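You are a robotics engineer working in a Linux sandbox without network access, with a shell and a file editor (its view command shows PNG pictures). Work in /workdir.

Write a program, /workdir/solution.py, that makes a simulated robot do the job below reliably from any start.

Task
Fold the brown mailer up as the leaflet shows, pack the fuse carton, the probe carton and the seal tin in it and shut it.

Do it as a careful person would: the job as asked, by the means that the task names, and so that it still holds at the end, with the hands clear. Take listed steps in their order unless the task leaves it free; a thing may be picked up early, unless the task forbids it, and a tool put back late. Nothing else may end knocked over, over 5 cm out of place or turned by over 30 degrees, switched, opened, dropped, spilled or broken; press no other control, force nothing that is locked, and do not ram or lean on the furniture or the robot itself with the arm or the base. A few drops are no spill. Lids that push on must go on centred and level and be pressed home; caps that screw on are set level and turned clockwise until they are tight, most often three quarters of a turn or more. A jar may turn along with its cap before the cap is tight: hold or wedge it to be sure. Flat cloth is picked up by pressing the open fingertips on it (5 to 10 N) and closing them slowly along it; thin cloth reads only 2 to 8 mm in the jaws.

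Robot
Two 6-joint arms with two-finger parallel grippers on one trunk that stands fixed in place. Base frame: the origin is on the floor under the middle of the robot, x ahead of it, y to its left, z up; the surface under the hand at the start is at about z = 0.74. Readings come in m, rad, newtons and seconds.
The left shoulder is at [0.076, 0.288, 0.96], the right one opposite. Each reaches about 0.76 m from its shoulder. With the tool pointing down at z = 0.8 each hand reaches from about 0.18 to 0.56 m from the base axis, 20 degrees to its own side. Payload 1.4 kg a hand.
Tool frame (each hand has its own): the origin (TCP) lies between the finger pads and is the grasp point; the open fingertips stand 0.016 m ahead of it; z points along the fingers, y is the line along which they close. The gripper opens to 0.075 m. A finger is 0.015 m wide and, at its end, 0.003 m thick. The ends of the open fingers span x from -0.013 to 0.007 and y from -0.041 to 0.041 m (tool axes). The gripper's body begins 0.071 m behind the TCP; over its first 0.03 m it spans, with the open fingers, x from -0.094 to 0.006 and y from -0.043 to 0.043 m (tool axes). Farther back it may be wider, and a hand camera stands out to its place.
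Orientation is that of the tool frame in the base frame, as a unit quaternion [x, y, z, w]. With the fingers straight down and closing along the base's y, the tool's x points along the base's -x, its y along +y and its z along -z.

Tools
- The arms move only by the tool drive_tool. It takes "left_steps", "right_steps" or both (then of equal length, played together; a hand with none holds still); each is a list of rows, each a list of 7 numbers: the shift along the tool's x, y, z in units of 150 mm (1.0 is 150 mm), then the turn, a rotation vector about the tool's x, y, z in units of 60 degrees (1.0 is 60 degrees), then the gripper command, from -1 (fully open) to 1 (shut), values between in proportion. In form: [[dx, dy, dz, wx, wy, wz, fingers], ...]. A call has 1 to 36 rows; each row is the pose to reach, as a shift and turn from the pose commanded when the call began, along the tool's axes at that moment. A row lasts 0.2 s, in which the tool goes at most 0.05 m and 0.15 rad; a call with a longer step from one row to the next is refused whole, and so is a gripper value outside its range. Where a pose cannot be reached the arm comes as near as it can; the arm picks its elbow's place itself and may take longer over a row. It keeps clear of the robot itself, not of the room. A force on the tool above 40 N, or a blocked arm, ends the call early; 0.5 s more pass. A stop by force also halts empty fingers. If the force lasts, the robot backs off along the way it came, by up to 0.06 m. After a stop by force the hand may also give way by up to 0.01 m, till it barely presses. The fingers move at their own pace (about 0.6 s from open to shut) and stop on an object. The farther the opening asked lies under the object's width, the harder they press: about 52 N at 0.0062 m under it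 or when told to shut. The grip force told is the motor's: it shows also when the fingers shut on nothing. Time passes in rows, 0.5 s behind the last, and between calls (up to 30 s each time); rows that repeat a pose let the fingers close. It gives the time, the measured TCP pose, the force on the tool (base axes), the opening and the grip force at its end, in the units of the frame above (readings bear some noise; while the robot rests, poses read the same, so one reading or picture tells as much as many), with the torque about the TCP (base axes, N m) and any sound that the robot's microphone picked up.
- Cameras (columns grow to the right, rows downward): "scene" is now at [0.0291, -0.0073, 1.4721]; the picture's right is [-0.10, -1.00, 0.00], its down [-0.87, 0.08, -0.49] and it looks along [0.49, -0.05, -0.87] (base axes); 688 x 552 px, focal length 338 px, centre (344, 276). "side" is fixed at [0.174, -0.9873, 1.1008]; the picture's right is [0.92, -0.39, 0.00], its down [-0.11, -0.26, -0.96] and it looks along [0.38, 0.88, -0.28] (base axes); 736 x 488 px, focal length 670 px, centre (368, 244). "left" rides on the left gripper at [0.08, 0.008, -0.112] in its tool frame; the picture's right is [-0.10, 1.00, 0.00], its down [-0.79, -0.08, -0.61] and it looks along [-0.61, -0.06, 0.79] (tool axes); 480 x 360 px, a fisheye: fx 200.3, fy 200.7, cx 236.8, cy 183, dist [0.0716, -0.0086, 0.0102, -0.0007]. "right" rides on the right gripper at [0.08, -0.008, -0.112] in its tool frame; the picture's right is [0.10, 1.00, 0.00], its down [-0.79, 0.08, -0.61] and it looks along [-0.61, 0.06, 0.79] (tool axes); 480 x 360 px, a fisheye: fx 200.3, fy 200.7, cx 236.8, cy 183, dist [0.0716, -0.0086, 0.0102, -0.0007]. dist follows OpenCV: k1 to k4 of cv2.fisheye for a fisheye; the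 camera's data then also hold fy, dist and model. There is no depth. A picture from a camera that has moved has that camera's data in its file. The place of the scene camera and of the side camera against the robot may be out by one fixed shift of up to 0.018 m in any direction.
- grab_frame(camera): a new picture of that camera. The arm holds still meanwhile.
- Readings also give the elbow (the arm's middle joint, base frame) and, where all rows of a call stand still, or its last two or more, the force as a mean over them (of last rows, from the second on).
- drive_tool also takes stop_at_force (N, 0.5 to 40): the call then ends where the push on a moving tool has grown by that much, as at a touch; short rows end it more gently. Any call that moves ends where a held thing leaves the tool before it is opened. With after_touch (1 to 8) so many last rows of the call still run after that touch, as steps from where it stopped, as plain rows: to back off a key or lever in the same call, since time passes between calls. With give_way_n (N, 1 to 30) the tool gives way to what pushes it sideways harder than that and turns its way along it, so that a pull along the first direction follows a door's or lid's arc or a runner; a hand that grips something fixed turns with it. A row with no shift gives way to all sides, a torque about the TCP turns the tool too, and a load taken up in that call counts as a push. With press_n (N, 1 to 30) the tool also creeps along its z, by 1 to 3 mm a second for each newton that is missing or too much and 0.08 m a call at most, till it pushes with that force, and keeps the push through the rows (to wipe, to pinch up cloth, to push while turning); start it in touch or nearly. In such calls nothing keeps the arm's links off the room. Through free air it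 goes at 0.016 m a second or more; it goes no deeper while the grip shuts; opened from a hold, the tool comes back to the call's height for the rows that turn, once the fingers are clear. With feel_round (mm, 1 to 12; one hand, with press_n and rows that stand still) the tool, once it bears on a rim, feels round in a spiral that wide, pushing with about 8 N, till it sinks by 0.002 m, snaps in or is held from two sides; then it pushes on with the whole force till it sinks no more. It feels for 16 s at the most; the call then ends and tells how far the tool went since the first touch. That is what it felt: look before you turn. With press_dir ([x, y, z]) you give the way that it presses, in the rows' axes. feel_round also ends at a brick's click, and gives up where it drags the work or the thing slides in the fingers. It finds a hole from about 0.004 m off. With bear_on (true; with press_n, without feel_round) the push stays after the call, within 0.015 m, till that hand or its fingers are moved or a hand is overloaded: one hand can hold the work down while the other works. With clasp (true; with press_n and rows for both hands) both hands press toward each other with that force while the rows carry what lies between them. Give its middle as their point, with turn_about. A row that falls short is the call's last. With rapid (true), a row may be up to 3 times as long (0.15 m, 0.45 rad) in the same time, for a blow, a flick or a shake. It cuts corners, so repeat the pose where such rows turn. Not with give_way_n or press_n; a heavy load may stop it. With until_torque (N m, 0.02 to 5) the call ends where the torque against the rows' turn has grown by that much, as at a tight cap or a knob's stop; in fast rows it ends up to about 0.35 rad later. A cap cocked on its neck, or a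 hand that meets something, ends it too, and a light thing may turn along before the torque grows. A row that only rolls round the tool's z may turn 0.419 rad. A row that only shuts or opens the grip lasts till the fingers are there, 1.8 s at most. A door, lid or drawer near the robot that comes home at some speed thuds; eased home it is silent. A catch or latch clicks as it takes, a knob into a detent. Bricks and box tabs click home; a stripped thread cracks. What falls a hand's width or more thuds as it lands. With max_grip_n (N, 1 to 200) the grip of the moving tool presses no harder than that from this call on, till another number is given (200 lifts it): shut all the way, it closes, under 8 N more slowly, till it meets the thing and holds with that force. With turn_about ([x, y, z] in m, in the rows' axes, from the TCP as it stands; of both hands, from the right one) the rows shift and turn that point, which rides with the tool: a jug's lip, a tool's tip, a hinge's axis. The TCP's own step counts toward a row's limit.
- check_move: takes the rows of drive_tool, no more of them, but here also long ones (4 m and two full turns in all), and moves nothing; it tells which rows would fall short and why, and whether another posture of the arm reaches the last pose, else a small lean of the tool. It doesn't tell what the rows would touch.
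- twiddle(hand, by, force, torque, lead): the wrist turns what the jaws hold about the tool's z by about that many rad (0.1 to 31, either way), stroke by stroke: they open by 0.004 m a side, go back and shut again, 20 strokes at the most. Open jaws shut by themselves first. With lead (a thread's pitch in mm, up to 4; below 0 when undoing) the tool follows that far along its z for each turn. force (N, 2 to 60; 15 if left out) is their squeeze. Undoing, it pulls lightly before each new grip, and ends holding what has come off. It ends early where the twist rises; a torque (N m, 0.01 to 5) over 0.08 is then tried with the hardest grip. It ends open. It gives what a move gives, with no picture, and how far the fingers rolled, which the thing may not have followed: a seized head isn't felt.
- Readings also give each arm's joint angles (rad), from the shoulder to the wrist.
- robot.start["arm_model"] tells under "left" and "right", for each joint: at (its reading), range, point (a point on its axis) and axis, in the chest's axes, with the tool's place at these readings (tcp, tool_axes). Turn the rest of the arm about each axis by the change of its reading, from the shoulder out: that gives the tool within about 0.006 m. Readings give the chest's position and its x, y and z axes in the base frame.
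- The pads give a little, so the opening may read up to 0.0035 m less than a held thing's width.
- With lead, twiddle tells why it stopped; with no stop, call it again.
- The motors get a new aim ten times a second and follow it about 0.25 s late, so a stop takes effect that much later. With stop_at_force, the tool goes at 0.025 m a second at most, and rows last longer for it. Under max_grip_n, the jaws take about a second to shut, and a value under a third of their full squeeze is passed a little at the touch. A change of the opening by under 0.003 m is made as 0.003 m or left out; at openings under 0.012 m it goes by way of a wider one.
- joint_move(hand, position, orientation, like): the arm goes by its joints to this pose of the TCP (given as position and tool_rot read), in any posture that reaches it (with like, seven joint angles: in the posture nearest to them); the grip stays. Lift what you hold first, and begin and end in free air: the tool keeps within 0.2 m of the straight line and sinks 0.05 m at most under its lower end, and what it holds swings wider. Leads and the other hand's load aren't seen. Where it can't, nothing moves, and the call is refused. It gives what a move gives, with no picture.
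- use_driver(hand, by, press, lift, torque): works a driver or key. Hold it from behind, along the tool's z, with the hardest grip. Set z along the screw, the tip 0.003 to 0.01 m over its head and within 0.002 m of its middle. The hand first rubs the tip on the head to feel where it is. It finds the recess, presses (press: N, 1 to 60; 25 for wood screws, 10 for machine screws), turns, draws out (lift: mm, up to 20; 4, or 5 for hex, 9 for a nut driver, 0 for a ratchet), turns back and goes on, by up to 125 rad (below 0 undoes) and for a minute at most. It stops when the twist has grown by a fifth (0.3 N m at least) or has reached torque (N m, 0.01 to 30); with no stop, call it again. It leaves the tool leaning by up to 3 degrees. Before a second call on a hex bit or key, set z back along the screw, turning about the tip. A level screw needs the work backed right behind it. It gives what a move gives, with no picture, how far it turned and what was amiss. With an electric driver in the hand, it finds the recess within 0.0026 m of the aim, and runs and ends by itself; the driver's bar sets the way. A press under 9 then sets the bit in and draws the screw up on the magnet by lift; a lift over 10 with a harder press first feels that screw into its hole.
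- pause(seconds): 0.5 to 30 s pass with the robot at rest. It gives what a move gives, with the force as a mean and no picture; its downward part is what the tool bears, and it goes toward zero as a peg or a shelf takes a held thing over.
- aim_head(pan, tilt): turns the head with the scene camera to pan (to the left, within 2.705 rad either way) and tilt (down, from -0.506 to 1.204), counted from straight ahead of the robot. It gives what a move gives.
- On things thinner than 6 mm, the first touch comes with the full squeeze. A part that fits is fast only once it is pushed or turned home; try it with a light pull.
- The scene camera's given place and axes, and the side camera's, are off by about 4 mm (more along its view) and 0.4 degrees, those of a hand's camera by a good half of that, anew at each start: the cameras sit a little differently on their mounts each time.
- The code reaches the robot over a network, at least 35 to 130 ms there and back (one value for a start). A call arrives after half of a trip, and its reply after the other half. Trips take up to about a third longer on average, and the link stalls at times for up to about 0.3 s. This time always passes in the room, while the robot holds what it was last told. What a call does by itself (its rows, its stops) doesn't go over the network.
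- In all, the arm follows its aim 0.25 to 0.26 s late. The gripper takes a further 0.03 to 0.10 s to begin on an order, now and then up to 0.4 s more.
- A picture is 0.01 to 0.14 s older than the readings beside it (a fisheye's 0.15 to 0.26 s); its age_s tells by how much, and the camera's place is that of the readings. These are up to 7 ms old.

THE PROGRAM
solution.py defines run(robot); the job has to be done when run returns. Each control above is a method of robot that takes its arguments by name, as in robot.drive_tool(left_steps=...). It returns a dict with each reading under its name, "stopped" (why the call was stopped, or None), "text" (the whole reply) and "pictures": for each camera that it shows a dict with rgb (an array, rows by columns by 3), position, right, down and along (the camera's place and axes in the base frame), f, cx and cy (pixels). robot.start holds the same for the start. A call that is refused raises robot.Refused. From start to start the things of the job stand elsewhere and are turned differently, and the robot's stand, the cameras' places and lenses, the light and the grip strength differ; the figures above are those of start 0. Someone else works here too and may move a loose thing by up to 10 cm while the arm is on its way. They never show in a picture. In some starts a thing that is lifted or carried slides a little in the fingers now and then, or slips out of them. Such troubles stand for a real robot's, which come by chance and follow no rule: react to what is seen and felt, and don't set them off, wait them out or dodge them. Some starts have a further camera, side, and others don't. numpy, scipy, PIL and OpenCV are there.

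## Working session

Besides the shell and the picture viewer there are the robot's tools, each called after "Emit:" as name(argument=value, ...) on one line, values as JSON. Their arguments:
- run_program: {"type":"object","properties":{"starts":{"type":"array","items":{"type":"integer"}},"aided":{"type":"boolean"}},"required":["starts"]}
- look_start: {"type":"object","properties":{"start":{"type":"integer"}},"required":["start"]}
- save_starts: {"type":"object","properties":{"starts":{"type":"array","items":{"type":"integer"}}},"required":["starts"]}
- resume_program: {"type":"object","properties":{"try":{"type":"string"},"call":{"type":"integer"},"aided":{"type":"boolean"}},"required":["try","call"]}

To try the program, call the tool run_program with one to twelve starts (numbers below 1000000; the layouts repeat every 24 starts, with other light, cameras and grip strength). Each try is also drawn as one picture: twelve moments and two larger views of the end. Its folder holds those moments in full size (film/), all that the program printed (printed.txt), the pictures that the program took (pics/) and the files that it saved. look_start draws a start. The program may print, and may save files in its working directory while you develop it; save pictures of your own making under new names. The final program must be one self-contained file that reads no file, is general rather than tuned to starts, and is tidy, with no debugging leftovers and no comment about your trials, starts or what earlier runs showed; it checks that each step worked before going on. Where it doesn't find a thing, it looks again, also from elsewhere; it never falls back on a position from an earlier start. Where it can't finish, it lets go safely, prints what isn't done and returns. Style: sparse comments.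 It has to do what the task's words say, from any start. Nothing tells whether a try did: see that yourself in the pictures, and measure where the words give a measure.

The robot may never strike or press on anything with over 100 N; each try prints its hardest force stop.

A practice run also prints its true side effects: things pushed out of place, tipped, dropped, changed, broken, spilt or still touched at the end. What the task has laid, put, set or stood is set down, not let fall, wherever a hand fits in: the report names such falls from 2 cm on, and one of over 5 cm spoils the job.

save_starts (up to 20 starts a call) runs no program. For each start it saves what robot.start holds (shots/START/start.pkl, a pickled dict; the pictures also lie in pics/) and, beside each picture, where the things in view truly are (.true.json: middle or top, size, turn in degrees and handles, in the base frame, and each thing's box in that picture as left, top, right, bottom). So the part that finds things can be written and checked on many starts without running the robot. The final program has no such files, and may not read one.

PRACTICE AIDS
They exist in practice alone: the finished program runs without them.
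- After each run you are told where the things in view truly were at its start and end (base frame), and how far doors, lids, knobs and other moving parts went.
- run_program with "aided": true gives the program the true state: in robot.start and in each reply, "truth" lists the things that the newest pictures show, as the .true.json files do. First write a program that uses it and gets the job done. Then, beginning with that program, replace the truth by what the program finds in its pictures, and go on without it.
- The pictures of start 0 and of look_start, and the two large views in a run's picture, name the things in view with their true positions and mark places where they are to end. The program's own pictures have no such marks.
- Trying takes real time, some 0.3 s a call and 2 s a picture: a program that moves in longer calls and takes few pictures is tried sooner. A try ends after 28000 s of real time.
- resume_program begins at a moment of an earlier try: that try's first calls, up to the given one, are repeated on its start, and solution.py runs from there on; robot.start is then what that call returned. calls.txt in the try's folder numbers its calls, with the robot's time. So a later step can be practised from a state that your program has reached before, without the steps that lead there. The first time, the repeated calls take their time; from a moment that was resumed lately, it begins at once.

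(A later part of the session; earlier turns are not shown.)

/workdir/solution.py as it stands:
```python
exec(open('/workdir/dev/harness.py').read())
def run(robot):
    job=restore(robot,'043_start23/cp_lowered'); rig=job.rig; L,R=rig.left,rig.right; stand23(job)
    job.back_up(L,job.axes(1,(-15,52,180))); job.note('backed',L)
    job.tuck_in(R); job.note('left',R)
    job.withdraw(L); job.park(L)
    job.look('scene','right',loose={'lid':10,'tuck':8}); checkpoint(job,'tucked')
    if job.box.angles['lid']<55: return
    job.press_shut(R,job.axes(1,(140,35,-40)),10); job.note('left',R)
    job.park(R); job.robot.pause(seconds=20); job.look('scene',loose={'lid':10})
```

```bash
cd /workdir/dev; cat src/e_motion.py src/f_eyes.py
```

```text
STIFFNESS = 1000 * vec(75, 75, 75, 12, 11.5, 10.5)
FRICTION = np.radians([0.15, 0.42, 0.38, 0.33, 0.28, 0.25])
FLEX = np.radians([0.06, 0.06, 0.06, 0.3, 0.3, 0.3]) / 1000
MASSES, USUAL_WEIGHT = vec(1.2, 0.9, 0.45, 0.4, 0.9), vec(0, 9300, 5100, 400, 0, 0)
TIP = vec(-3, 0, 16)
OPEN = 75.0
ROW = 0.2


class Failed(Exception):
    pass


class Aim:
    """Where a tool should truly be, its opening, and the force it should exert at a point of it."""

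    def __init__(self, T, width, force=(0, 0, 0), point=TIP, torque=(0, 0, 0)):
        self.T, self.width = T, width
        self.force, self.point, self.torque = vec(*force), vec(*point), vec(*torque)

    def but(self, **changes):
        return Aim(**(vars(self) | changes))

    def shifted(self, by):
        return self.but(T=pose(by) @ self.T)

    def spot(self):
        return apply(self.T, self.point)

    def toward(self, other, t):
        R = blend(self.T, other.T, t)[:3, :3]
        a, b = apply(self.T, other.point), other.spot()
        mixed = {k: (1 - t) * vars(self)[k] + t * vars(other)[k] for k in ("width", "force", "point", "torque")}
        return Aim(pose(a + t * (b - a) - R @ other.point, R), **mixed)


def aim_at(place, R, width, point=TIP, force=(0, 0, 0)):
    return Aim(pose(place - R @ vec(*point), R), width, force, point)


class Arm:
    """One arm, with what separates its readings and commands from where it truly is."""

    def __init__(self, name, start):
        self.name = name
        self.chain = Chain(start["arm_model"][name], start["chest position"])
        self.side = self.chain.side
        self.offset, self.lead = np.zeros(6), np.zeros(6)
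        self.read(start)
        self.commanded = self.chain.fk(self.read_q)
        self.aim, self.unsure = Aim(self.T, self.width), False
        self.mount = inv(self.commanded) @ Picture(name, start["pictures"][name]).T

    def read(self, reply):
        def value(key):
            return np.array(reply.get(f"{self.name}_mean {key}", reply[f"{self.name}_{key}"]))

        self.read_q = self.chain.ik(pose(1000 * value("position"), Rotation.from_quat(value("tool_rot")).as_matrix()))
        if self.read_q is None:
            self.read_q = value("joint angles")[Chain.USED]
        self.width, self.squeeze = 1000 * float(value("width")), float(value("gripper_force"))
        self.felt = np.r_[value("force"), 1000 * value("torque")]

    def error(self, q, load):
        T, points, dirs = self.chain.links(q)
        centres = np.vstack([(points[1:3] + points[2:4]) / 2, points[4:], apply(T, (-35, 0, -90))])
        moments = MASSES * (centres - points[:, None]).transpose(2, 0, 1) * np.triu(np.ones((6, 5)), -1)
        weight = 9.81 * (dirs[:, 1] * moments[0].sum(1) - dirs[:, 0] * moments[1].sum(1))
        return self.offset + FLEX * (weight - USUAL_WEIGHT - load)

    def load(self):
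        """The joint torques with which the arm pushes on things."""
        q = self.chain.ik(self.commanded)
        return np.zeros(6) if q is None else STIFFNESS * (q - self.lead - self.read_q)

    @property
    def q(self):
        return self.read_q + self.error(self.read_q, self.load())

    @property
    def T(self):
        return self.chain.fk(self.q)

    def spot(self, point=None):
        return apply(self.T, self.aim.point if point is None else point)

    def push(self):
        """The force that the fingertips exert."""
        J = self.chain.jacobian(self.q, self.aim.point)[1][:3]
        return np.linalg.lstsq(J.T / FRICTION[:, None] / STIFFNESS[:, None], self.load() / FRICTION / STIFFNESS, None)[0]

    def reaches(self, aim):
        q = self.chain.ik(aim.T)
        return q is not None and self.chain.slack(q) > 1

    def shape(self):
        return Shape(self.chain, self.q, self.width)

    def resync(self):
        load = -self.chain.jacobian(self.read_q)[1].T @ self.felt
        self.commanded, self.lead = self.chain.fk(self.read_q + load / STIFFNESS), np.zeros(6)
        self.aim, self.unsure = Aim(self.T, self.aim.width, point=self.aim.point), True

    def commands(self, aims):
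        """For each aim, the lead that overcomes the joints' friction and the pose to command."""
        out, lead, before = [], self.lead, self.chain.ik(self.aim.T)
        for aim in aims:
            q = self.chain.ik(aim.T)
            if q is None:
                raise Failed(f"a place is out of the {self.name} arm's reach")
            if before is not None:
                lead = np.clip(lead + 1.5 * (q - before), -FRICTION, FRICTION)
            load = self.chain.jacobian(q, aim.point)[1].T @ np.r_[aim.force, aim.torque]
            before, q = q, q - self.error(q, load) + load / STIFFNESS + lead
            out.append((aim, lead, self.chain.fk(np.clip(q, self.chain.low + 0.01, self.chain.high - 0.01))))
        return out

    def timed(self, way, speed, spin):
        """The aims from the present one on, the share of the time at which each is due, and the rows needed."""
        aims = [self.aim] + list(way)
        cost = [0.0]
        for a, b in zip(aims, aims[1:]):
            d, turn = gap(a.T, b.T)
            push = np.linalg.norm(a.force - b.force)
            cost.append(cost[-1] + max(d / speed, turn / spin, push / 12, abs(a.width - b.width) / 120, 0.01) / ROW)
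        return aims, np.array(cost) / cost[-1], cost[-1]


def along(aims, marks, t):
    i = int(np.clip(np.searchsorted(marks, t) - 1, 0, len(aims) - 2))
    return aims[i].toward(aims[i + 1], (t - marks[i]) / (marks[i + 1] - marks[i]))


def find_path(start, goal, free, low, high):
    """Joint postures from start to goal with free straight ways between them (RRT-Connect)."""
    weight = vec(450, 450, 300, 260, 200, 130)
    rng = np.random.default_rng(0)

    def advance(a, b):
        n = 1 + int(np.linalg.norm((b - a) * weight) / 14)
        for i in range(1, n + 1):
            if not free(a + (b - a) * i / n):
                return a + (b - a) * max(i - 2, 0) / n, False
        return b, True

    if advance(start, goal)[1]:
        return [start, goal]
    trees = [([start], [None]), ([goal], [None])]

    def grow(tree, q):
        i = int(np.argmin(np.linalg.norm((np.array(tree[0]) - q) * weight, axis=1)))
        end, arrived = advance(tree[0][i], q)
        tree[0].append(end)
        tree[1].append(i)
        return end, arrived

    def branch(tree, i):
        return [] if i is None else branch(tree, tree[1][i]) + [tree[0][i]]

    for k in range(400):
        spread = vec(0.5, 0.35, 0.35, 0.5, 0.5, 0.6) * (0.5 + k / 200)
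        q = start + (goal - start) * rng.random() + spread * (rng.standard_normal(6) - vec(0, 0.7, 0.3, 0, 0, 0))
        end, _ = grow(trees[k % 2], np.clip(q, low, high))
        if grow(trees[1 - k % 2], end)[1]:
            break
    else:
        return None
    path = branch(trees[0], len(trees[0][0]) - 1) + branch(trees[1], len(trees[1][0]) - 1)[-2::-1]
    for _ in range(25):
        if len(path) < 3:
            break
        i, j = np.sort(rng.choice(len(path) - 1, 2, replace=False))
        a, b = (path[k] + (path[k + 1] - path[k]) * rng.random() for k in (i, j))
        if advance(a, b)[1]:
            path = path[:i + 1] + [a, b] + path[j + 1:]
    return path


class Rig:
    """Moves the two arms."""

    def __init__(self, robot):
        self.robot = robot
        self.arms = {name: Arm(name, robot.start) for name in HANDS}
        self.left, self.right = self.arms.values()
        self.clicks, self.recovering = 0, False

    def other(self, arm):
        return self.right if arm is self.left else self.left

    def take(self, reply):
        self.clicks += sum(line.count("click") for line in reply["text"].splitlines() if line.startswith("heard"))
        for arm in self.arms.values():
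            arm.read(reply)
        return reply

    def move(self, ways, speed=150.0, spin=36.0, still=1, resume=2, **options):
        """Leads each arm through its aims; tells whether the move ran to its end."""
        timed = {arm: arm.timed(way, speed, spin) for arm, way in ways.items()}
        pace = np.ones(int(np.ceil(max(rows for _, _, rows in timed.values()))))
        times = np.cumsum(np.r_[0.4, pace, 0.4, 0.15] if speed > 60 else pace)
        plan = {}
        for arm, (aims, marks, _) in timed.items():
            shares = times / times[-1]
            if len(aims) > 2 and len(ways) > 1:
                shares = np.interp(shares, np.linspace(0, 1, len(marks)), marks)
            plan[arm] = arm.commands([along(aims, marks, t) for t in shares])
            plan[arm] += plan[arm][-1:] * still
        return self.play(plan, resume, options)

    def play(self, plan, resume, options):
        """Sends planned commands, and takes them up again where card that left the jaws has ended a call."""
        last, steps = {arm: arm.commanded for arm in plan}, {arm: [] for arm in plan}
        for row in zip(*plan.values()):
            jumps = [gap(last[arm], T) for arm, (_, _, T) in zip(plan, row)]
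            n = max(int(max(d / 48, turn / 8.3)) + 1 for d, turn in jumps)
            for arm, (aim, lead, T) in zip(plan, row):
                steps[arm] += [(aim, lead, blend(last[arm], T, (k + 1) / n)) for k in range(n)]
                last[arm] = T
        total = max(map(len, steps.values()))
        for part in np.array_split(np.arange(total), int(np.ceil(total / 36))):
            text = self.drive({arm: [steps[arm][i] for i in part] for arm in plan}, options)
            if text is None:
                continue
            self.recover(plan)
            slipped = re.search(r"stopped in row (\d+).*held thing", text)
            if not (slipped and resume):
                return False
            first = part[0] + min(max(int(slipped[1]) - 2, 0), len(part) - 1)
            return self.play({arm: own[first:] for arm, own in steps.items()}, resume - 1, options)
        return True

    def drive(self, steps, options):
        """One call of the arms; gives the reply's text if it fell short."""
        rows = {}
        for arm, own in steps.items():
            relative = [(inv(arm.commanded) @ T, aim.width) for aim, _, T in own]
            rows[arm.name + "_steps"] = [
                [*map(float, T[:3, 3] / 150), *map(float, logm(T[:3, :3]) * 3 / np.pi),
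                 float(np.clip(1 - 2 * width / OPEN, -1, 1))] for T, width in relative]
            arm.aim, arm.lead, arm.commanded = own[-1]
        reply = self.take(self.robot.drive_tool(**rows, **options))
        return reply["text"] if reply["stopped"] or "out of reach" in reply["text"] else None

    def recover(self, moving):
        """A call that falls short resets both arms' commands, so a hand that was pressing has to press anew."""
        self.take(self.robot.pause(seconds=0.8))
        for arm in self.arms.values():
            aim = arm.aim
            arm.resync()
            if arm not in moving and np.linalg.norm(aim.force) > 1 and not self.recovering:
                self.recovering = True
                self.move({arm: [aim.shifted((arm.spot() - aim.spot()) * (1, 1, 0))]}, speed=40)
                self.recovering = False

    def settle(self, arm):
        """Makes the robot's commanded pose exactly the one that is kept here, in free air."""
        turn = Rotation.from_matrix(arm.commanded[:3, :3]).as_quat()
        try:
            self.take(self.robot.joint_move(hand=arm.name, position=(arm.commanded[:3, 3] / 1000).tolist(),
                                            orientation=turn.tolist(), like=np.insert(arm.read_q, 2, 0).tolist()))
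            arm.unsure = False
        except self.robot.Refused:
            pass

    def route(self, arm, goal, things, margin=15.0):
        """Aims that lead to the goal clear of the furniture, the other arm and the given balls."""
        chain, width = arm.chain, max(arm.aim.width, goal.width)
        partner = self.other(arm).shape().balls() + (0, 0, 0, 15)
        things = np.vstack([things, partner])

        def room(q):
            shape = Shape(chain, q, width)
            return min(shape.from_furniture(), shape.from_balls(things))

        start, end = chain.ik(arm.aim.T), chain.ik(goal.T)
        if start is None or end is None or chain.slack(end) < 0:
            return None
        ends = [(chain.fk(q), min(room(q), margin) - 1.5) for q in (start, end)]

        def free(q):
            T = chain.fk(q)
            need = min([margin] + [least + 0.15 * gap(T, near)[0] for near, least in ends])
            return room(q) > need

        low, high = chain.low + 0.06, chain.high - 0.06
        low[[2, 4]], high[4] = (0.55, 0.3), np.pi - 0.3
        path = find_path(start, end, free, low, high)
        if path is None:
            return None
        postures = [a + (b - a) * t for a, b in zip(path, path[1:])
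                    for t in np.linspace(0, 1, 2 + int(np.abs(b - a).max() / 0.03))[1:]]
        widths = np.linspace(arm.aim.width, goal.width, len(postures) + 1)[1:]
        return [Aim(chain.fk(q), w) for q, w in zip(postures[:-1], widths)] + [goal]

    def travel(self, arm, goal, things, margin=15.0):
        for _ in range(3):
            way = self.route(arm, goal, things, margin) or self.route(arm, goal, things, margin / 3)
            if way is None:
                break
            if self.move({arm: way}, speed=220, spin=40):
                if arm.unsure:
                    self.settle(arm)
                return
        raise Failed(f"the {arm.name} arm finds no free way")


class Eyes:
    """Takes pictures, and learns from them how far the joints' readings and the cameras' places are off."""

    def __init__(self, rig):
        self.rig = rig
        arm = np.r_[np.radians([1.2, 1.0, 1.2, 2.5, 2.5, 3.0]), 2.5, 2.5, 2.5, 0.004, 0.004, 0.004]
        self.errors = np.zeros(30)
        self.cov = np.diag(np.r_[arm, arm, 10, 10, 10, 0.007, 0.007, 0.007] ** 2)

    def picture(self, name, data=None):
        pic = Picture(name, data or self.rig.robot.grab_frame(camera=name)["pictures"][name])
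        pic.given = pic.T.copy()
        self.place(pic)
        for arm in self.rig.arms.values():
            pieces = arm.shape().pieces()
            pic.hide(pieces[:3] if arm.name == name else pieces, 3 if name in (arm.name, "scene") else 5)
        pic.hide([PLATE], 3)
        return pic

    def place(self, pic):
        pic.gain = np.zeros((6, 30))
        if pic.name == "scene":
            R = pic.given[:3, :3]
            pic.T = pose(pic.given[:3, 3] + self.errors[24:27], R @ expm(self.errors[27:]))
            pic.gain[:, 24:] = block_diag(np.eye(3), R)
            pic.spread = np.diag(vec(0.3, 0.3, 0.3, 0.0004, 0.0004, 0.0004) ** 2)
            return
        arm, k = self.rig.arms[pic.name], 12 * HANDS.index(pic.name)
        q = arm.chain.ik(pic.given @ inv(arm.mount))
        q = arm.read_q if q is None else q
        T, J = arm.chain.jacobian(q + arm.error(q, arm.load()), arm.mount[:3, 3])
        pic.T = T @ arm.mount @ pose(self.errors[k + 6:k + 9], expm(self.errors[k + 9:k + 12]))
        pic.gain[:, k:k + 12] = np.hstack([J, block_diag(pic.T[:3, :3], pic.T[:3, :3])])

    def learn(self, pics, box, shift=15.0):
        """Fits the flat blank in pictures taken at one moment and refines the calibration by it."""
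        A = np.vstack([pic.gain for pic in pics])
        S = A @ self.cov @ A.T + 2 * block_diag(*[pic.spread for pic in pics])
        wide = np.sqrt(S.diagonal().reshape(-1, 6)[:, 3:].max()) > 0.02
        fitted = fit_mailer(pics, box, shift, reach=(25, 20, 14, 10, 7, 5, 3, 3, 2)[0 if wide else 3:], spread=S)
        good = [pic for pic in pics if pic.match > 0.8]
        if len(good) < len(pics):
            for pic in good:
                self.place(pic)
            return self.learn(good, box, shift) if good else None
        K = self.cov @ A.T @ np.linalg.inv(S)
        self.errors = self.errors + K @ fitted.camera_shift
        self.cov = self.cov - K @ (S - fitted.camera_cov) @ K.T
        for k, arm in enumerate(self.rig.arms.values()):
            before = arm.T
            arm.offset = self.errors[12 * k:12 * k + 6]
            arm.aim = arm.aim.but(T=arm.T @ inv(before) @ arm.aim.T)
        return fitted

    def doubt(self, arm, q):
        """How far off the fingertips may be in this posture, in mm."""
        k = 12 * HANDS.index(arm.name)
        J = arm.chain.jacobian(q, TIP)[1][:3]
        return np.sqrt(np.trace(J @ self.cov[k:k + 6, k:k + 6] @ J.T))
```

```bash
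cd /workdir/dev; cat src/g_bench.py harness.py mock.py env.py
```

```text
def pointing(heading, tilt, camera):
    """Tool axes: fingers leaning from straight down toward heading by tilt, camera toward the given side."""
    return axes(unit(heading) * sind(tilt) - EZ * cosd(tilt), camera)


def fingertip(place, R, toward, width=0.0, force=(0, 0, 0)):
    """The aim that touches a place with the corner of the fingertips that leads toward a direction."""
    local = R.T @ toward
    point = vec(-2.5 + 8.5 * np.tanh(6 * local[0]), (width / 2 + 3) * np.tanh(6 * local[1]), 16)
    return aim_at(place, R, width, point, force)


def between(keys, count):
    spots = np.linspace(0, len(keys) - 1, count)
    legs = np.minimum(spots.astype(int), max(len(keys) - 2, 0))
    keys = [pose(R=R) for R in list(keys) + [keys[-1]]]
    return [blend(keys[i], keys[i + 1], t - i)[:3, :3] for i, t in zip(legs, spots)]


def swing(start, goal, pivot=(0, 0, 0), turn=None):
    """Poses on the bench from start to goal along which the pivot goes straight."""
    turn = wrap(yaw_of(goal) - yaw_of(start)) if turn is None else turn
    a, b = apply(start, pivot), apply(goal, pivot)
    turns = [rot(EZ, yaw_of(start) + t * turn) for t in np.linspace(0, 1, 13)]
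    return [pose(place - R @ vec(*pivot), R) for place, R in zip(np.linspace(a, b, 13), turns)]


class Bench:
    """The robot at its bench, with what it knows of the things there."""

    def __init__(self, robot):
        self.robot = robot
        self.rig = Rig(robot)
        self.eyes = Eyes(self.rig)
        self.box, self.near_edge = None, 0.0
        self.fixtures = np.zeros((0, 4))
        self.rng = np.random.default_rng(0)

    def obstacles(self):
        return np.vstack([self.fixtures, card_balls(self.box)])

    def around(self, arm, *boxes, touched=()):
        """All that stands up from the bench and is in an arm's way."""
        partner = self.rig.other(arm).shape().balls() + (0, 0, 0, 14)
        return np.vstack([self.fixtures, partner] + [card_balls(box, touched, False) for box in boxes or [self.box]])

    def move(self, arm, *way, speed=60.0, **options):
        return self.rig.move({arm: way}, speed, **options)

    def travel(self, arm, goal, margin=15.0):
        self.rig.travel(arm, goal, self.obstacles(), margin)

    def approach(self, arm, aim, back):
        back = next((share * back for share in (1, 0.7, 0.4) if arm.reaches(aim.shifted(share * back))), back)
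        self.travel(arm, aim.but(force=(0, 0, 0)).shifted(back))
        self.move(arm, aim.but(force=(0, 0, 0)).shifted(3 * unit(back)), speed=50)

    def withdraw(self, arm, by=None):
        aim = arm.aim.but(force=(0, 0, 0))
        by = -35 * aim.T[:3, 2] if by is None else by
        self.move(arm, aim, *[end for end in (aim.shifted(t * by) for t in (0.3, 0.65, 1)) if arm.reaches(end)], speed=80)

    def park(self, arm):
        self.travel(arm, Aim(pose((260, arm.side * 440, 1000), axes(-EZ, -EX)), arm.aim.width))

    def room(self, arm, aim, things):
        """How far an aim keeps from joint limits (a degree counts as 3 mm), furniture and things."""
        q = arm.chain.ik(aim.T)
        if q is None or arm.chain.slack(q) < 0 or apply(aim.T, TIP)[2] < BENCH - 2:
            return -100.0
        shape = Shape(arm.chain, q, aim.width)
        return min(3 * arm.chain.slack(q), shape.from_furniture(tips=False), shape.from_balls(things))

    def stroke(self, arm, stations, keys, want=13.0, freedom=(1, 1, 1)):
        """Aims through the stations, each a way to place the hand and the things around it then.

        The hand turns through the key axes, which are bent as far as it takes to get room."""
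        def aims(bends):
            turned = [R @ expm(np.radians(b)) for R, b in zip(keys, bends)]
            return [place(R) for (place, _), R in zip(stations, between(turned, len(stations)))]

        def score(bends, bar):
            cost, least = 0.12 * np.linalg.norm(bends), want
            for aim, (_, things) in zip(aims(bends), stations):
                least = min(least, self.room(arm, aim, things))
                if least - cost <= bar:
                    break
            return least - cost, least

        rng, bends = np.random.default_rng(1), np.zeros((len(keys), 3))
        best, least = score(bends, -np.inf)
        for size in np.geomspace(20, 3, 200):
            if least >= want:
                break
            trial = bends + size * vec(*freedom) * rng.standard_normal(bends.shape) * (rng.random((len(keys), 1)) < 0.7)
            result = score(trial, best)
            if result[0] > best:
                (best, least), bends = result, trial
        self.last_room = least, np.linalg.norm(bends)
        if least < -10:
            raise Failed(f"the {arm.name} hand has no room")
        return aims(bends)

    def teaching_view(self, arm):
        """The hand's pose above the blank whose picture tells most about the arm."""
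        k = 12 * HANDS.index(arm.name)
        cov = self.eyes.cov[k:k + 12, k:k + 12]
        things = np.vstack([self.obstacles(), self.rig.other(arm).shape().balls() + (0, 0, 0, 30)])
        rim = np.vstack([apply(F, RIMS[name][1]) for name, F in self.box.frames().items()])
        best = (0, None)
        for _ in range(400):
            place = self.box.at(0, 50, 0) + self.rng.uniform((-150, -200, 70), (120, 200, 170))
            R = pointing(rot(EZ, self.rng.uniform(0, 360)) @ EX, self.rng.uniform(0, 60), self.rng.standard_normal(3))
            aim = Aim(pose(place, R), OPEN)
            sight = apply(inv(aim.T @ arm.mount), rim)
            shown = np.mean((np.abs(sight[:, 0]) < 1.4 * sight[:, 2]) & (np.abs(sight[:, 1] + 0.3 * sight[:, 2]) < 0.8 * sight[:, 2]))
            if shown < 0.55 or arm.side * place[1] < -60 or self.room(arm, aim, things) < 40:
                continue
            q = arm.chain.ik(aim.T)
            camera = aim.T[:3, :3] @ arm.mount[:3, :3]
            A = np.hstack([arm.chain.jacobian(q, arm.mount[:3, 3])[1], block_diag(camera, camera)])
            A /= vec(1.5, 1.5, 1.5, 0.005, 0.005, 0.005)[:, None]
            gain = np.linalg.slogdet(np.eye(6) + A @ cov @ A.T)[1] * (0.5 + shown)
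            best = max(best, (gain, aim), key=lambda pair: pair[0])
        return best[1]

    def calibrate(self, rounds=6):
        for _ in range(rounds):
            names = ["scene"]
            for arm in self.rig.arms.values():
                view = self.teaching_view(arm)
                if view is not None:
                    self.travel(arm, view, 30)
                    names.append(arm.name)
            self.box = self.eyes.learn([self.eyes.picture(name) for name in names], self.box) or self.box

    def look(self, *names, shift=8.0, loose=None, lift=0.05, scan=None):
        """Updates the mailer from new pictures; scan gives creases that may be anywhere in a range."""
        self.pics = pics = [self.eyes.picture(name) for name in names or ["scene"]]
        scan = scan or {}
        loose = dict.fromkeys(scan, 4) | (loose or {})

        def fitted(box, slid, reach):
            for pic in pics:
                self.eyes.place(pic)
            return fit_mailer(pics, box, slid, loose, lift, reach)

        def scanned(box):
            for crease, (low, high) in scan.items():
                options = sorted(np.arange(low, high + 1, 3.0), key=lambda a: abs(a - box.angles[crease]))
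                box = min((box.but({crease: a}) for a in options), key=partial(mismatch, pics))
            return box

        def tried(box, slid, reach):
            box = fitted(scanned(fitted(box, slid, reach)), shift, (7, 5, 3, 3, 2))
            box.mismatch = mismatch(pics, box)
            return box

        found = [tried(scanned(self.box), shift, (10, 7, 5))]
        if found[0].match < 0.9:
            found += [tried(box, 25, (28, 20, 14, 10, 7, 5)) for box in (self.box, found[0])]
        self.box = min(found, key=lambda box: box.mismatch)
        return self.box

    def dragging(self, arm, places, lean, camera):
        """Aims for a fingertip that goes through places, pointing away from its arm's foot."""
        outward = [unit((place - arm.chain.points[0]) * (1, 1, 0)) for place in places]
        return [fingertip(place, pointing(out, lean, rot(EZ, camera) @ -out), -EZ) for place, out in zip(places, outward)]

    def slide(self, poses, arms):
        """Takes the mailer through poses under pressed fingertips: one can shift it, two can also turn it."""
        boxes = [self.box.but(T=T) for T in poses]
        samples = [boxes[i] for i in np.linspace(0, len(boxes) - 1, 4).round().astype(int)]
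        standing = [np.vstack([self.fixtures, card_balls(box, lying=False)]) for box in samples]
        spots = [p for name, p in PRESS_SPOTS if all(abs(self.box.angles[k]) < 3 for k in lineage(name))
                 and min(box.at(*p)[0] for box in samples) > self.near_edge + 25]

        def grips(arm):
            found = []
            for i in self.rng.permutation(len(spots))[:60]:
                for lean, camera in self.rng.permutation([(a, b) for a in (20, 35, 50) for b in (-80, 0, 80)]):
                    aims = self.dragging(arm, [box.at(*spots[i]) for box in samples], lean, camera)
                    if all(self.room(arm, aim, things) > 20 for aim, things in zip(aims, standing)):
                        found.append((spots[i], lean, camera, aims))
                        break
            return found

        def merit(choice):
            spread = np.linalg.norm(choice[0][0] - choice[-1][0])
            return min(spread, 220) - 0.4 * sum(np.linalg.norm(grip[0]) for grip in choice)

        def apart(choice):
            shapes = [[Shape(arm.chain, arm.chain.ik(aim.T), 0) for aim in grip[3]] for arm, grip in zip(arms, choice)]
            return all(a.from_balls(b.balls(1)) > 35 for a, b in zip(*shapes))

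        choices = sorted(product(*map(grips, arms)), key=merit, reverse=True)
        choice = next((c for c in choices[:400] if len(c) == 1 or apart(c)), None)
        if choice is None:
            raise Failed("no place on the blank suits the fingers")
        ways = {}
        for arm, (spot, lean, camera, _) in zip(arms, choice):
            places = np.array([box.at(*spot) for box in boxes])
            aims = self.dragging(arm, places, lean, camera)
            pull = np.gradient(places, axis=0)
            pull /= np.linalg.norm(pull, axis=1, keepdims=True) + 1
            ways[arm] = [aim.but(force=8 * (0.45 * way - EZ)) for aim, way in zip(aims, pull)]
            self.approach(arm, aims[0], 30 * EZ)
        self.rig.move({arm: [way[0].but(force=-8 * EZ)] for arm, way in ways.items()}, speed=30)
        self.rig.move(ways, speed=70)
        for arm in arms:
            self.note("slid", arm)
        self.rig.move({arm: [arm.aim.shifted((arm.aim.spot() - arm.spot()) * (1, 1, 0))] for arm in arms}, speed=40)
        for arm in arms:
            self.note("slid on", arm)
        self.box = boxes[-1]
        ends = {arm: arm.aim.shifted((arm.spot() - arm.aim.spot()) * (1, 1, 0)).but(force=(0, 0, 0)) for arm in arms}
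        self.rig.move({arm: [end, end.shifted(40 * EZ)] for arm, end in ends.items()}, speed=80)
# development harness: exec'd by solution.py during experiments
import builtins
exec(open('/workdir/dev/env.py').read())
_out=open('out.txt','w')
def log(*a): builtins.print(*a,file=_out,flush=True)
class Proxy:
    def __init__(s,robot,n=0): s._r=robot; s.start=robot.start; s.n=n; s.Refused=robot.Refused; s.rec=[]; s.truth=robot.start.get('truth'); s.t=robot.start.get('time_s',0)
    def __getattr__(s,k):
        f=getattr(s._r,k)
        def call(**a):
            r=f(**a); s.n+=1; s.t=r.get('time_s',s.t)
            if r.get('truth'): s.truth=r['truth']
            s.rec.append((s.n,k,a,r))
            if k in('drive_tool','pause','joint_move'):
                for l in r['text'].split('\n'):
                    if not any(w in l for w in('_position','_rot','_force:','_torque','_width','_joint','_elbow','chest','head pan','time_s','joints allow','mean force','mean torque','stops so far')): log(f'   ![{s.n}]',l[:220])
            return r
        return call
    def save(s): pickle.dump((s.start,s.rec),open('log.pkl','wb'))
import signal,threading
def watchdog(seconds):
    def bark():
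        import faulthandler
        log('WATCHDOG'); faulthandler.dump_traceback(file=_out); os._exit(3)
    t=threading.Timer(seconds,bark); t.daemon=True; t.start()
watchdog(float(os.environ.get('DOG',1200)))
def checkpoint(job,name,**extra):
    r=job.robot; job.robot=job.rig.robot=None; pics=job.__dict__.pop('pics',None)
    pickle.dump((r.n,dump_state(job),extra),open(f'cp_{name}.pkl','wb')); job.robot=job.rig.robot=r; job.pics=pics; log(f'== checkpoint {name} call {r.n} t={r.t:.0f}')
def dump_state(o):
    if type(o).__name__ in('Bench','Folder','Job','Rig','Eyes','Arm','Aim','Mailer','Chain','Item'): return ('OBJ',type(o).__name__,{k:dump_state(v) for k,v in vars(o).items() if k not in('rig','left','right','reply') or type(o).__name__ in('Bench','Folder','Job')})
    if isinstance(o,dict): return {k:dump_state(v) for k,v in o.items()}
    if isinstance(o,list): return [dump_state(v) for v in o]
    return o
def load_state(o):
    if isinstance(o,tuple) and len(o)==3 and isinstance(o[0],str) and o[0]=='OBJ':
        c=globals().get('Job',Folder) if o[1] in('Bench','Folder','Job') else globals()[o[1]];x=c.__new__(c);x.__dict__.update({k:load_state(v) for k,v in o[2].items()});return x
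    if isinstance(o,dict): return {k:load_state(v) for k,v in o.items()}
    if isinstance(o,list): return [load_state(v) for v in o]
    return o
def restore(robot,path):
    n,state,extra=pickle.load(open('/workdir/runs/'+path+'.pkl','rb'));job=load_state(state)
    job.robot=job.rig.robot=Proxy(robot,n);job.eyes.rig=job.rig;job.rig.left,job.rig.right=job.rig.arms.values();job.extra=extra;job.__dict__.setdefault('near_edge',200.);job.rig.__dict__.setdefault('clicks',0);job.rig.recovering=False;[a.__dict__.setdefault('unsure',False) for a in job.rig.arms.values()];return job
def tell(job,tag='',cam='scene',grab=True):
    if grab: job.robot.grab_frame(camera=cam)
    T={t['name']:t for t in job.robot.truth};b=T.get('brown mailer',{})
    log(f'[{job.robot.n}]',tag,'box',[round(1000*v) for v in b.get('centre',[])],b.get('yaw'),b.get('tilt'),' '.join(f"{SHORT[k[13:]]}={t['now']:.0f}" for k,t in T.items() if 'now' in t and abs(t['now'])>.6))
    return {SHORT[k[13:]]:t['now'] for k,t in T.items() if 'now' in t}
def say(job,arm,tag=''):
    B=inv(job.box.T);R=B[:3,:3]
    log(f'[{job.robot.n}]',tag,arm.name[0],'at',apply(B,arm.spot()),'off',R@(arm.spot()-arm.aim.spot()),'push',R@arm.push(),'felt',-R@arm.felt[:3],'w %.1f'%arm.width)
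def _note(job,tag,arm=None,cam=None):
    if arm: say(job,arm,tag); say(job,job.rig.other(arm),'   ')
    tell(job,tag,cam or (arm.name if arm else 'scene'))
Folder.note=_note
_stroke=Bench.stroke
def stance_of(job,R,mirror=1):
    z,x=job.box.T[:3,:3].T@R[:,2],job.box.T[:3,:3].T@R[:,0];c=x-z*x[2]/z[2]
    return tuple(int(round(v)) for v in(np.degrees(np.arctan2(z[1],mirror*z[0])),np.degrees(np.arccos(-z[2])),np.degrees(np.arctan2(c[1],mirror*c[0]))))
def _logged_stroke(job,arm,stations,keys,*a,**k):
    try: return _stroke(job,arm,stations,keys,*a,**k)
    finally:
        if job.last_room[1]>0:
            log('   stroke',arm.name,'room %.0f bend %.0f'%job.last_room,[stance_of(job,R) for R in keys])
            if os.environ.get('SEARCH'): search(job,arm,stations,keys)
def search(job,arm,stations,keys):
    rng=np.random.default_rng(0);idx=np.linspace(0,len(stations)-1,len(keys)).round().astype(int);found=[]
    def rooms(ks): return [job.room(arm,p(R),th) for (p,th),R in zip(stations,between(ks,len(stations)))]
    log('      nominal',np.array(rooms(keys)))
    for i,R0 in zip(idx,keys):
        c=[]
        for _ in range(1500):
            R=job.axes(1,(rng.uniform(-180,180),75*rng.random()**.7,rng.uniform(-180,180)))[0];r=job.room(arm,stations[i][0](R),stations[i][1])
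            c.append((min(r,16)-.03*gap(pose(R=R),pose(R=R0))[1],round(r),stance_of(job,R)))
        log('      key',i,[x[1:] for x in sorted(c,reverse=True)[:4]])
Bench.stroke=_logged_stroke
def compare(job,tag=''):
    T={t['name']:t for t in job.robot.truth};tr={SHORT[k[13:]]:t['now'] for k,t in T.items() if 'now' in t};b=job.box
    log(f'[{job.robot.n}] fit {tag} m={b.match:.2f} n={sum(b.seen.values()):.0f}',b.T[:3,3],'%.1f'%yaw_of(b.T),'| true',[round(1000*v) for v in T.get('brown mailer',{}).get('centre',[])],T.get('brown mailer',{}).get('yaw'),' '.join(f'{k}={b.angles[k]:.0f}~{b.doubt[k]:.0f}({tr.get(k,np.nan):.0f})' for k in b.doubt))
    for p in job.pics: cv2.imwrite(f'fit_{job.robot.n}_{p.name}.png',overlay(p,b,2 if p.name!='scene' else 2)[...,::-1])
_look=Bench.look
def _logged_look(job,*a,**k):
    b=_look(job,*a,**k)
    if job.robot.truth: compare(job)
    return b
Bench.look=_logged_look

def stand23(job):
    u,v=vec(cosd(-109),sind(-109),0),vec(.946*sind(25),-.326*sind(25),cosd(25))
    job.fixtures=balls([vec(652,-291,873)+a*u+b*v for a in np.linspace(-205,205,15) for b in np.linspace(-140,140,10)],18)
_travel=Rig.travel
def _logged_travel(rig,arm,goal,things,margin=15.):
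    try: return _travel(rig,arm,goal,things,margin)
    except Failed:
        for tag,aim in(('from',arm.aim),('to',goal)):
            q=arm.chain.ik(aim.T)
            if q is None: log('   travel',tag,'no ik',aim.T[:3,3]); continue
            S=Shape(arm.chain,q,aim.width);log('   travel',tag,aim.T[:3,3],np.degrees(q).round(),'slack %.0f furn %.0f things %.0f partner %.0f'%(arm.chain.slack(q),S.from_furniture(),S.from_balls(things),S.from_balls(rig.other(arm).shape().balls())))
        raise
Rig.travel=_logged_travel
# dry run of solution.py against a kinematic stand-in: python3 mock.py START
import sys,os
os.makedirs('/tmp/mock',exist_ok=True);os.chdir('/tmp/mock');os.environ.setdefault('DOG','120')
exec(compile(open('/workdir/solution.py').read(),'solution.py','exec'))
class Mock:
    class Refused(Exception): pass
    def __init__(s,n):
        s.start=start(n);s.start['truth']=list(truth(n).values());s.ch={h:Chain(s.start['arm_model'][h],s.start['chest position']) for h in HANDS}
        s.T={h:s.ch[h].tool.copy() for h in HANDS};s.w={h:75 for h in HANDS};s.t=0
        s.mount={h:inv(s.T[h])@Picture(h,s.start['pictures'][h],cast=1).T for h in HANDS}
    def reply(s):
        r={'stopped':None,'text':'time_s: 0','time_s':s.t}
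        for h in HANDS:
            q=s.ch[h].ik(s.T[h]);r|={h+'_position':list(s.T[h][:3,3]/1000),h+'_tool_rot':list(Rotation.from_matrix(s.T[h][:3,:3]).as_quat()),h+'_joint angles':list(np.insert(q,2,0)),h+'_width':s.w[h]/1000,h+'_gripper_force':0,h+'_force':[0,0,0],h+'_torque':[0,0,0]}
        return r
    def drive_tool(s,**a):
        for h in HANDS:
            rows=a.get(h+'_steps')
            if not rows: continue
            assert len(rows)<=36;T0=s.T[h]
            for r in rows:
                T=T0@pose(np.array(r[:3])*150,expm(np.array(r[3:6])*np.pi/3));d,t=gap(T,s.T[h]);assert d<=50 and t<=8.6,(d,t);s.T[h]=T;s.w[h]=(1-r[6])*37.5
            n=len(rows)
        s.t+=.2*n+.6;return s.reply()
    def joint_move(s,hand,position,orientation,like): s.T[hand]=pose(np.array(position)*1000,Rotation.from_quat(orientation).as_matrix());return s.reply()
    def pause(s,seconds): s.t+=seconds;return s.reply()
    def aim_head(s,**a): return s.reply()
    def check_move(s,**a): return {'text':'every row is in reach'}
    def grab_frame(s,camera):
        d=dict(s.start['pictures'][camera])
        if camera in HANDS:
            T=s.T[camera]@s.mount[camera];d|=dict(position=T[:3,3]/1000,right=T[:3,0],down=T[:3,1],along=T[:3,2])
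        import gc
        jobs=[o for o in gc.get_objects() if isinstance(o,Bench) and getattr(o,'box',None) is not None]
        if jobs:
            pic=Picture(camera,d,cast=1);pic.given=pic.T.copy();jobs[0].eyes.place(pic);m=draw_mailer(pic,jobs[0].box.frames())
            d['rgb']=np.where(m[...,None]>0,np.array([190,150,105],'u1'),np.array([70,70,70],'u1'))
        return {'pictures':{camera:d},'truth':s.start['truth']}
def _true_q(arm):
    q=arm.chain.ik(arm.aim.T) if hasattr(arm,'aim') else None
    return arm.read_q if q is None else q
Arm.q=property(_true_q)
_restore=restore
def restore(robot,path):
    job=_restore(robot,path)
    for h,a in job.rig.arms.items(): robot.T[h]=a.commanded.copy();robot.w[h]=a.aim.width
    return job
t=time.time();run(Mock(int(sys.argv[1])));print(''.join([l[:170].rstrip()+chr(10) for l in open('out.txt') if l[0]!='[' and 'stopped' not in l][-25:]),'cpu',time.time()-t)
import sys,glob,pickle,json,os,time
for _f in sorted(glob.glob('/workdir/dev/src/*.py')): exec(compile(open(_f).read(),_f,'exec'))
np.set_printoptions(precision=1,suppress=True,linewidth=200)
def start(s): return pickle.load(open(f'/workdir/shots/{s}/start.pkl','rb'))
def truth(s):
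    T={}
    for f in glob.glob(f'/workdir/shots/{s}/pics/*.true.json'):
        for t in json.load(open(f))['things']: T[t['name']]=t
    return T
SHORT={'front wall':'front','back wall':'back','lid':'lid','tuck flap':'tuck'}
for _s,_t in(('right','+'),('left','-')):
    for _a,_b in(('front ear','front_ear'),('back ear','back_ear'),('lid wing','wing'),('outer wall','outer'),('wall top','top'),('inner wall','inner')): SHORT[_s+' '+_a]=_b+_t
def true_box(things):
    if isinstance(things,list): things={t['name']:t for t in things}
    b=things['brown mailer'];parts={SHORT[n[13:]]:t for n,t in things.items() if n[13:] in SHORT}
    M=Mailer(np.eye(4),{k:t['now'] for k,t in parts.items()});F=M.frames()
    A=[vec(0,0,1.5)];B=[np.array(b['centre'])*1000]
    for k,t in parts.items():
        if all(a in parts for a in lineage(k)[:-1]) or not any(abs(t['now'])>1 for t in parts.values()):
            pt=crease_line(k)[0].copy()
            if 'ear' in k: pt[1]=96.2*(1 if 'back' in k else -1)
            if 'wing' in k: pt[1]=187.9
            A.append(apply(F[k],pt));B.append(np.array(t['pivot'])*1000)
    A=np.array(A)[:,:2];B=np.array(B)[:,:2];a,c=A-A.mean(0),B-B.mean(0)
    yaw=np.degrees(np.arctan2(np.sum(a[:,0]*c[:,1]-a[:,1]*c[:,0]),np.sum(a*c))) if len(A)>3 else b['yaw']
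    t=B.mean(0)-rot(EZ,yaw)[:2,:2]@A.mean(0);M.T=flat_pose(*t,yaw);M.known=set(parts);M.tilt=b['tilt'];return M
def overlay(pic,box,k=2,full=False):
    im=cv2.resize((255*(pic.rgb/255)**.75).astype('u1'),None,fx=k,fy=k,interpolation=cv2.INTER_CUBIC)
    cs,_=cv2.findContours(cv2.resize(pic.hidden,None,fx=k,fy=k,interpolation=0),cv2.RETR_LIST,cv2.CHAIN_APPROX_SIMPLE);cv2.drawContours(im,cs,-1,(0,160,255),1)
    if box is None: return im
    if full:
        for n,F in box.frames().items(): cv2.polylines(im,[np.round((pic.project(apply(F,RIMS[n][1]))+.5)*k-.5).astype(np.int32)],True,(255,255,0),1)
    P,pa,uv,n,w=outline_points(pic,box.frames())
    if len(P):
        d=find_edges(pic,uv,n,2)
        for p,e in zip(uv,d): cv2.circle(im,tuple(np.round((p+.5)*k-.5).astype(int)),1,(0,255,0) if abs(e)<1.5 else (255,0,0),-1)
    return im
def show(ims,cols=3,name='m'):
    h=max(i.shape[0] for i in ims);w=max(i.shape[1] for i in ims);W=np.zeros((h*((len(ims)+cols-1)//cols),w*cols,3),'u1')
    for i,im in enumerate(ims): W[i//cols*h:i//cols*h+im.shape[0],i%cols*w:i%cols*w+im.shape[1]]=im
    cv2.imwrite(f'/workdir/pics/{name}.png',W[...,::-1])
def read_pose(r,h): return pose(np.array(r[h+'_position'])*1000,Rotation.from_quat(r[h+'_tool_rot']).as_matrix())
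```

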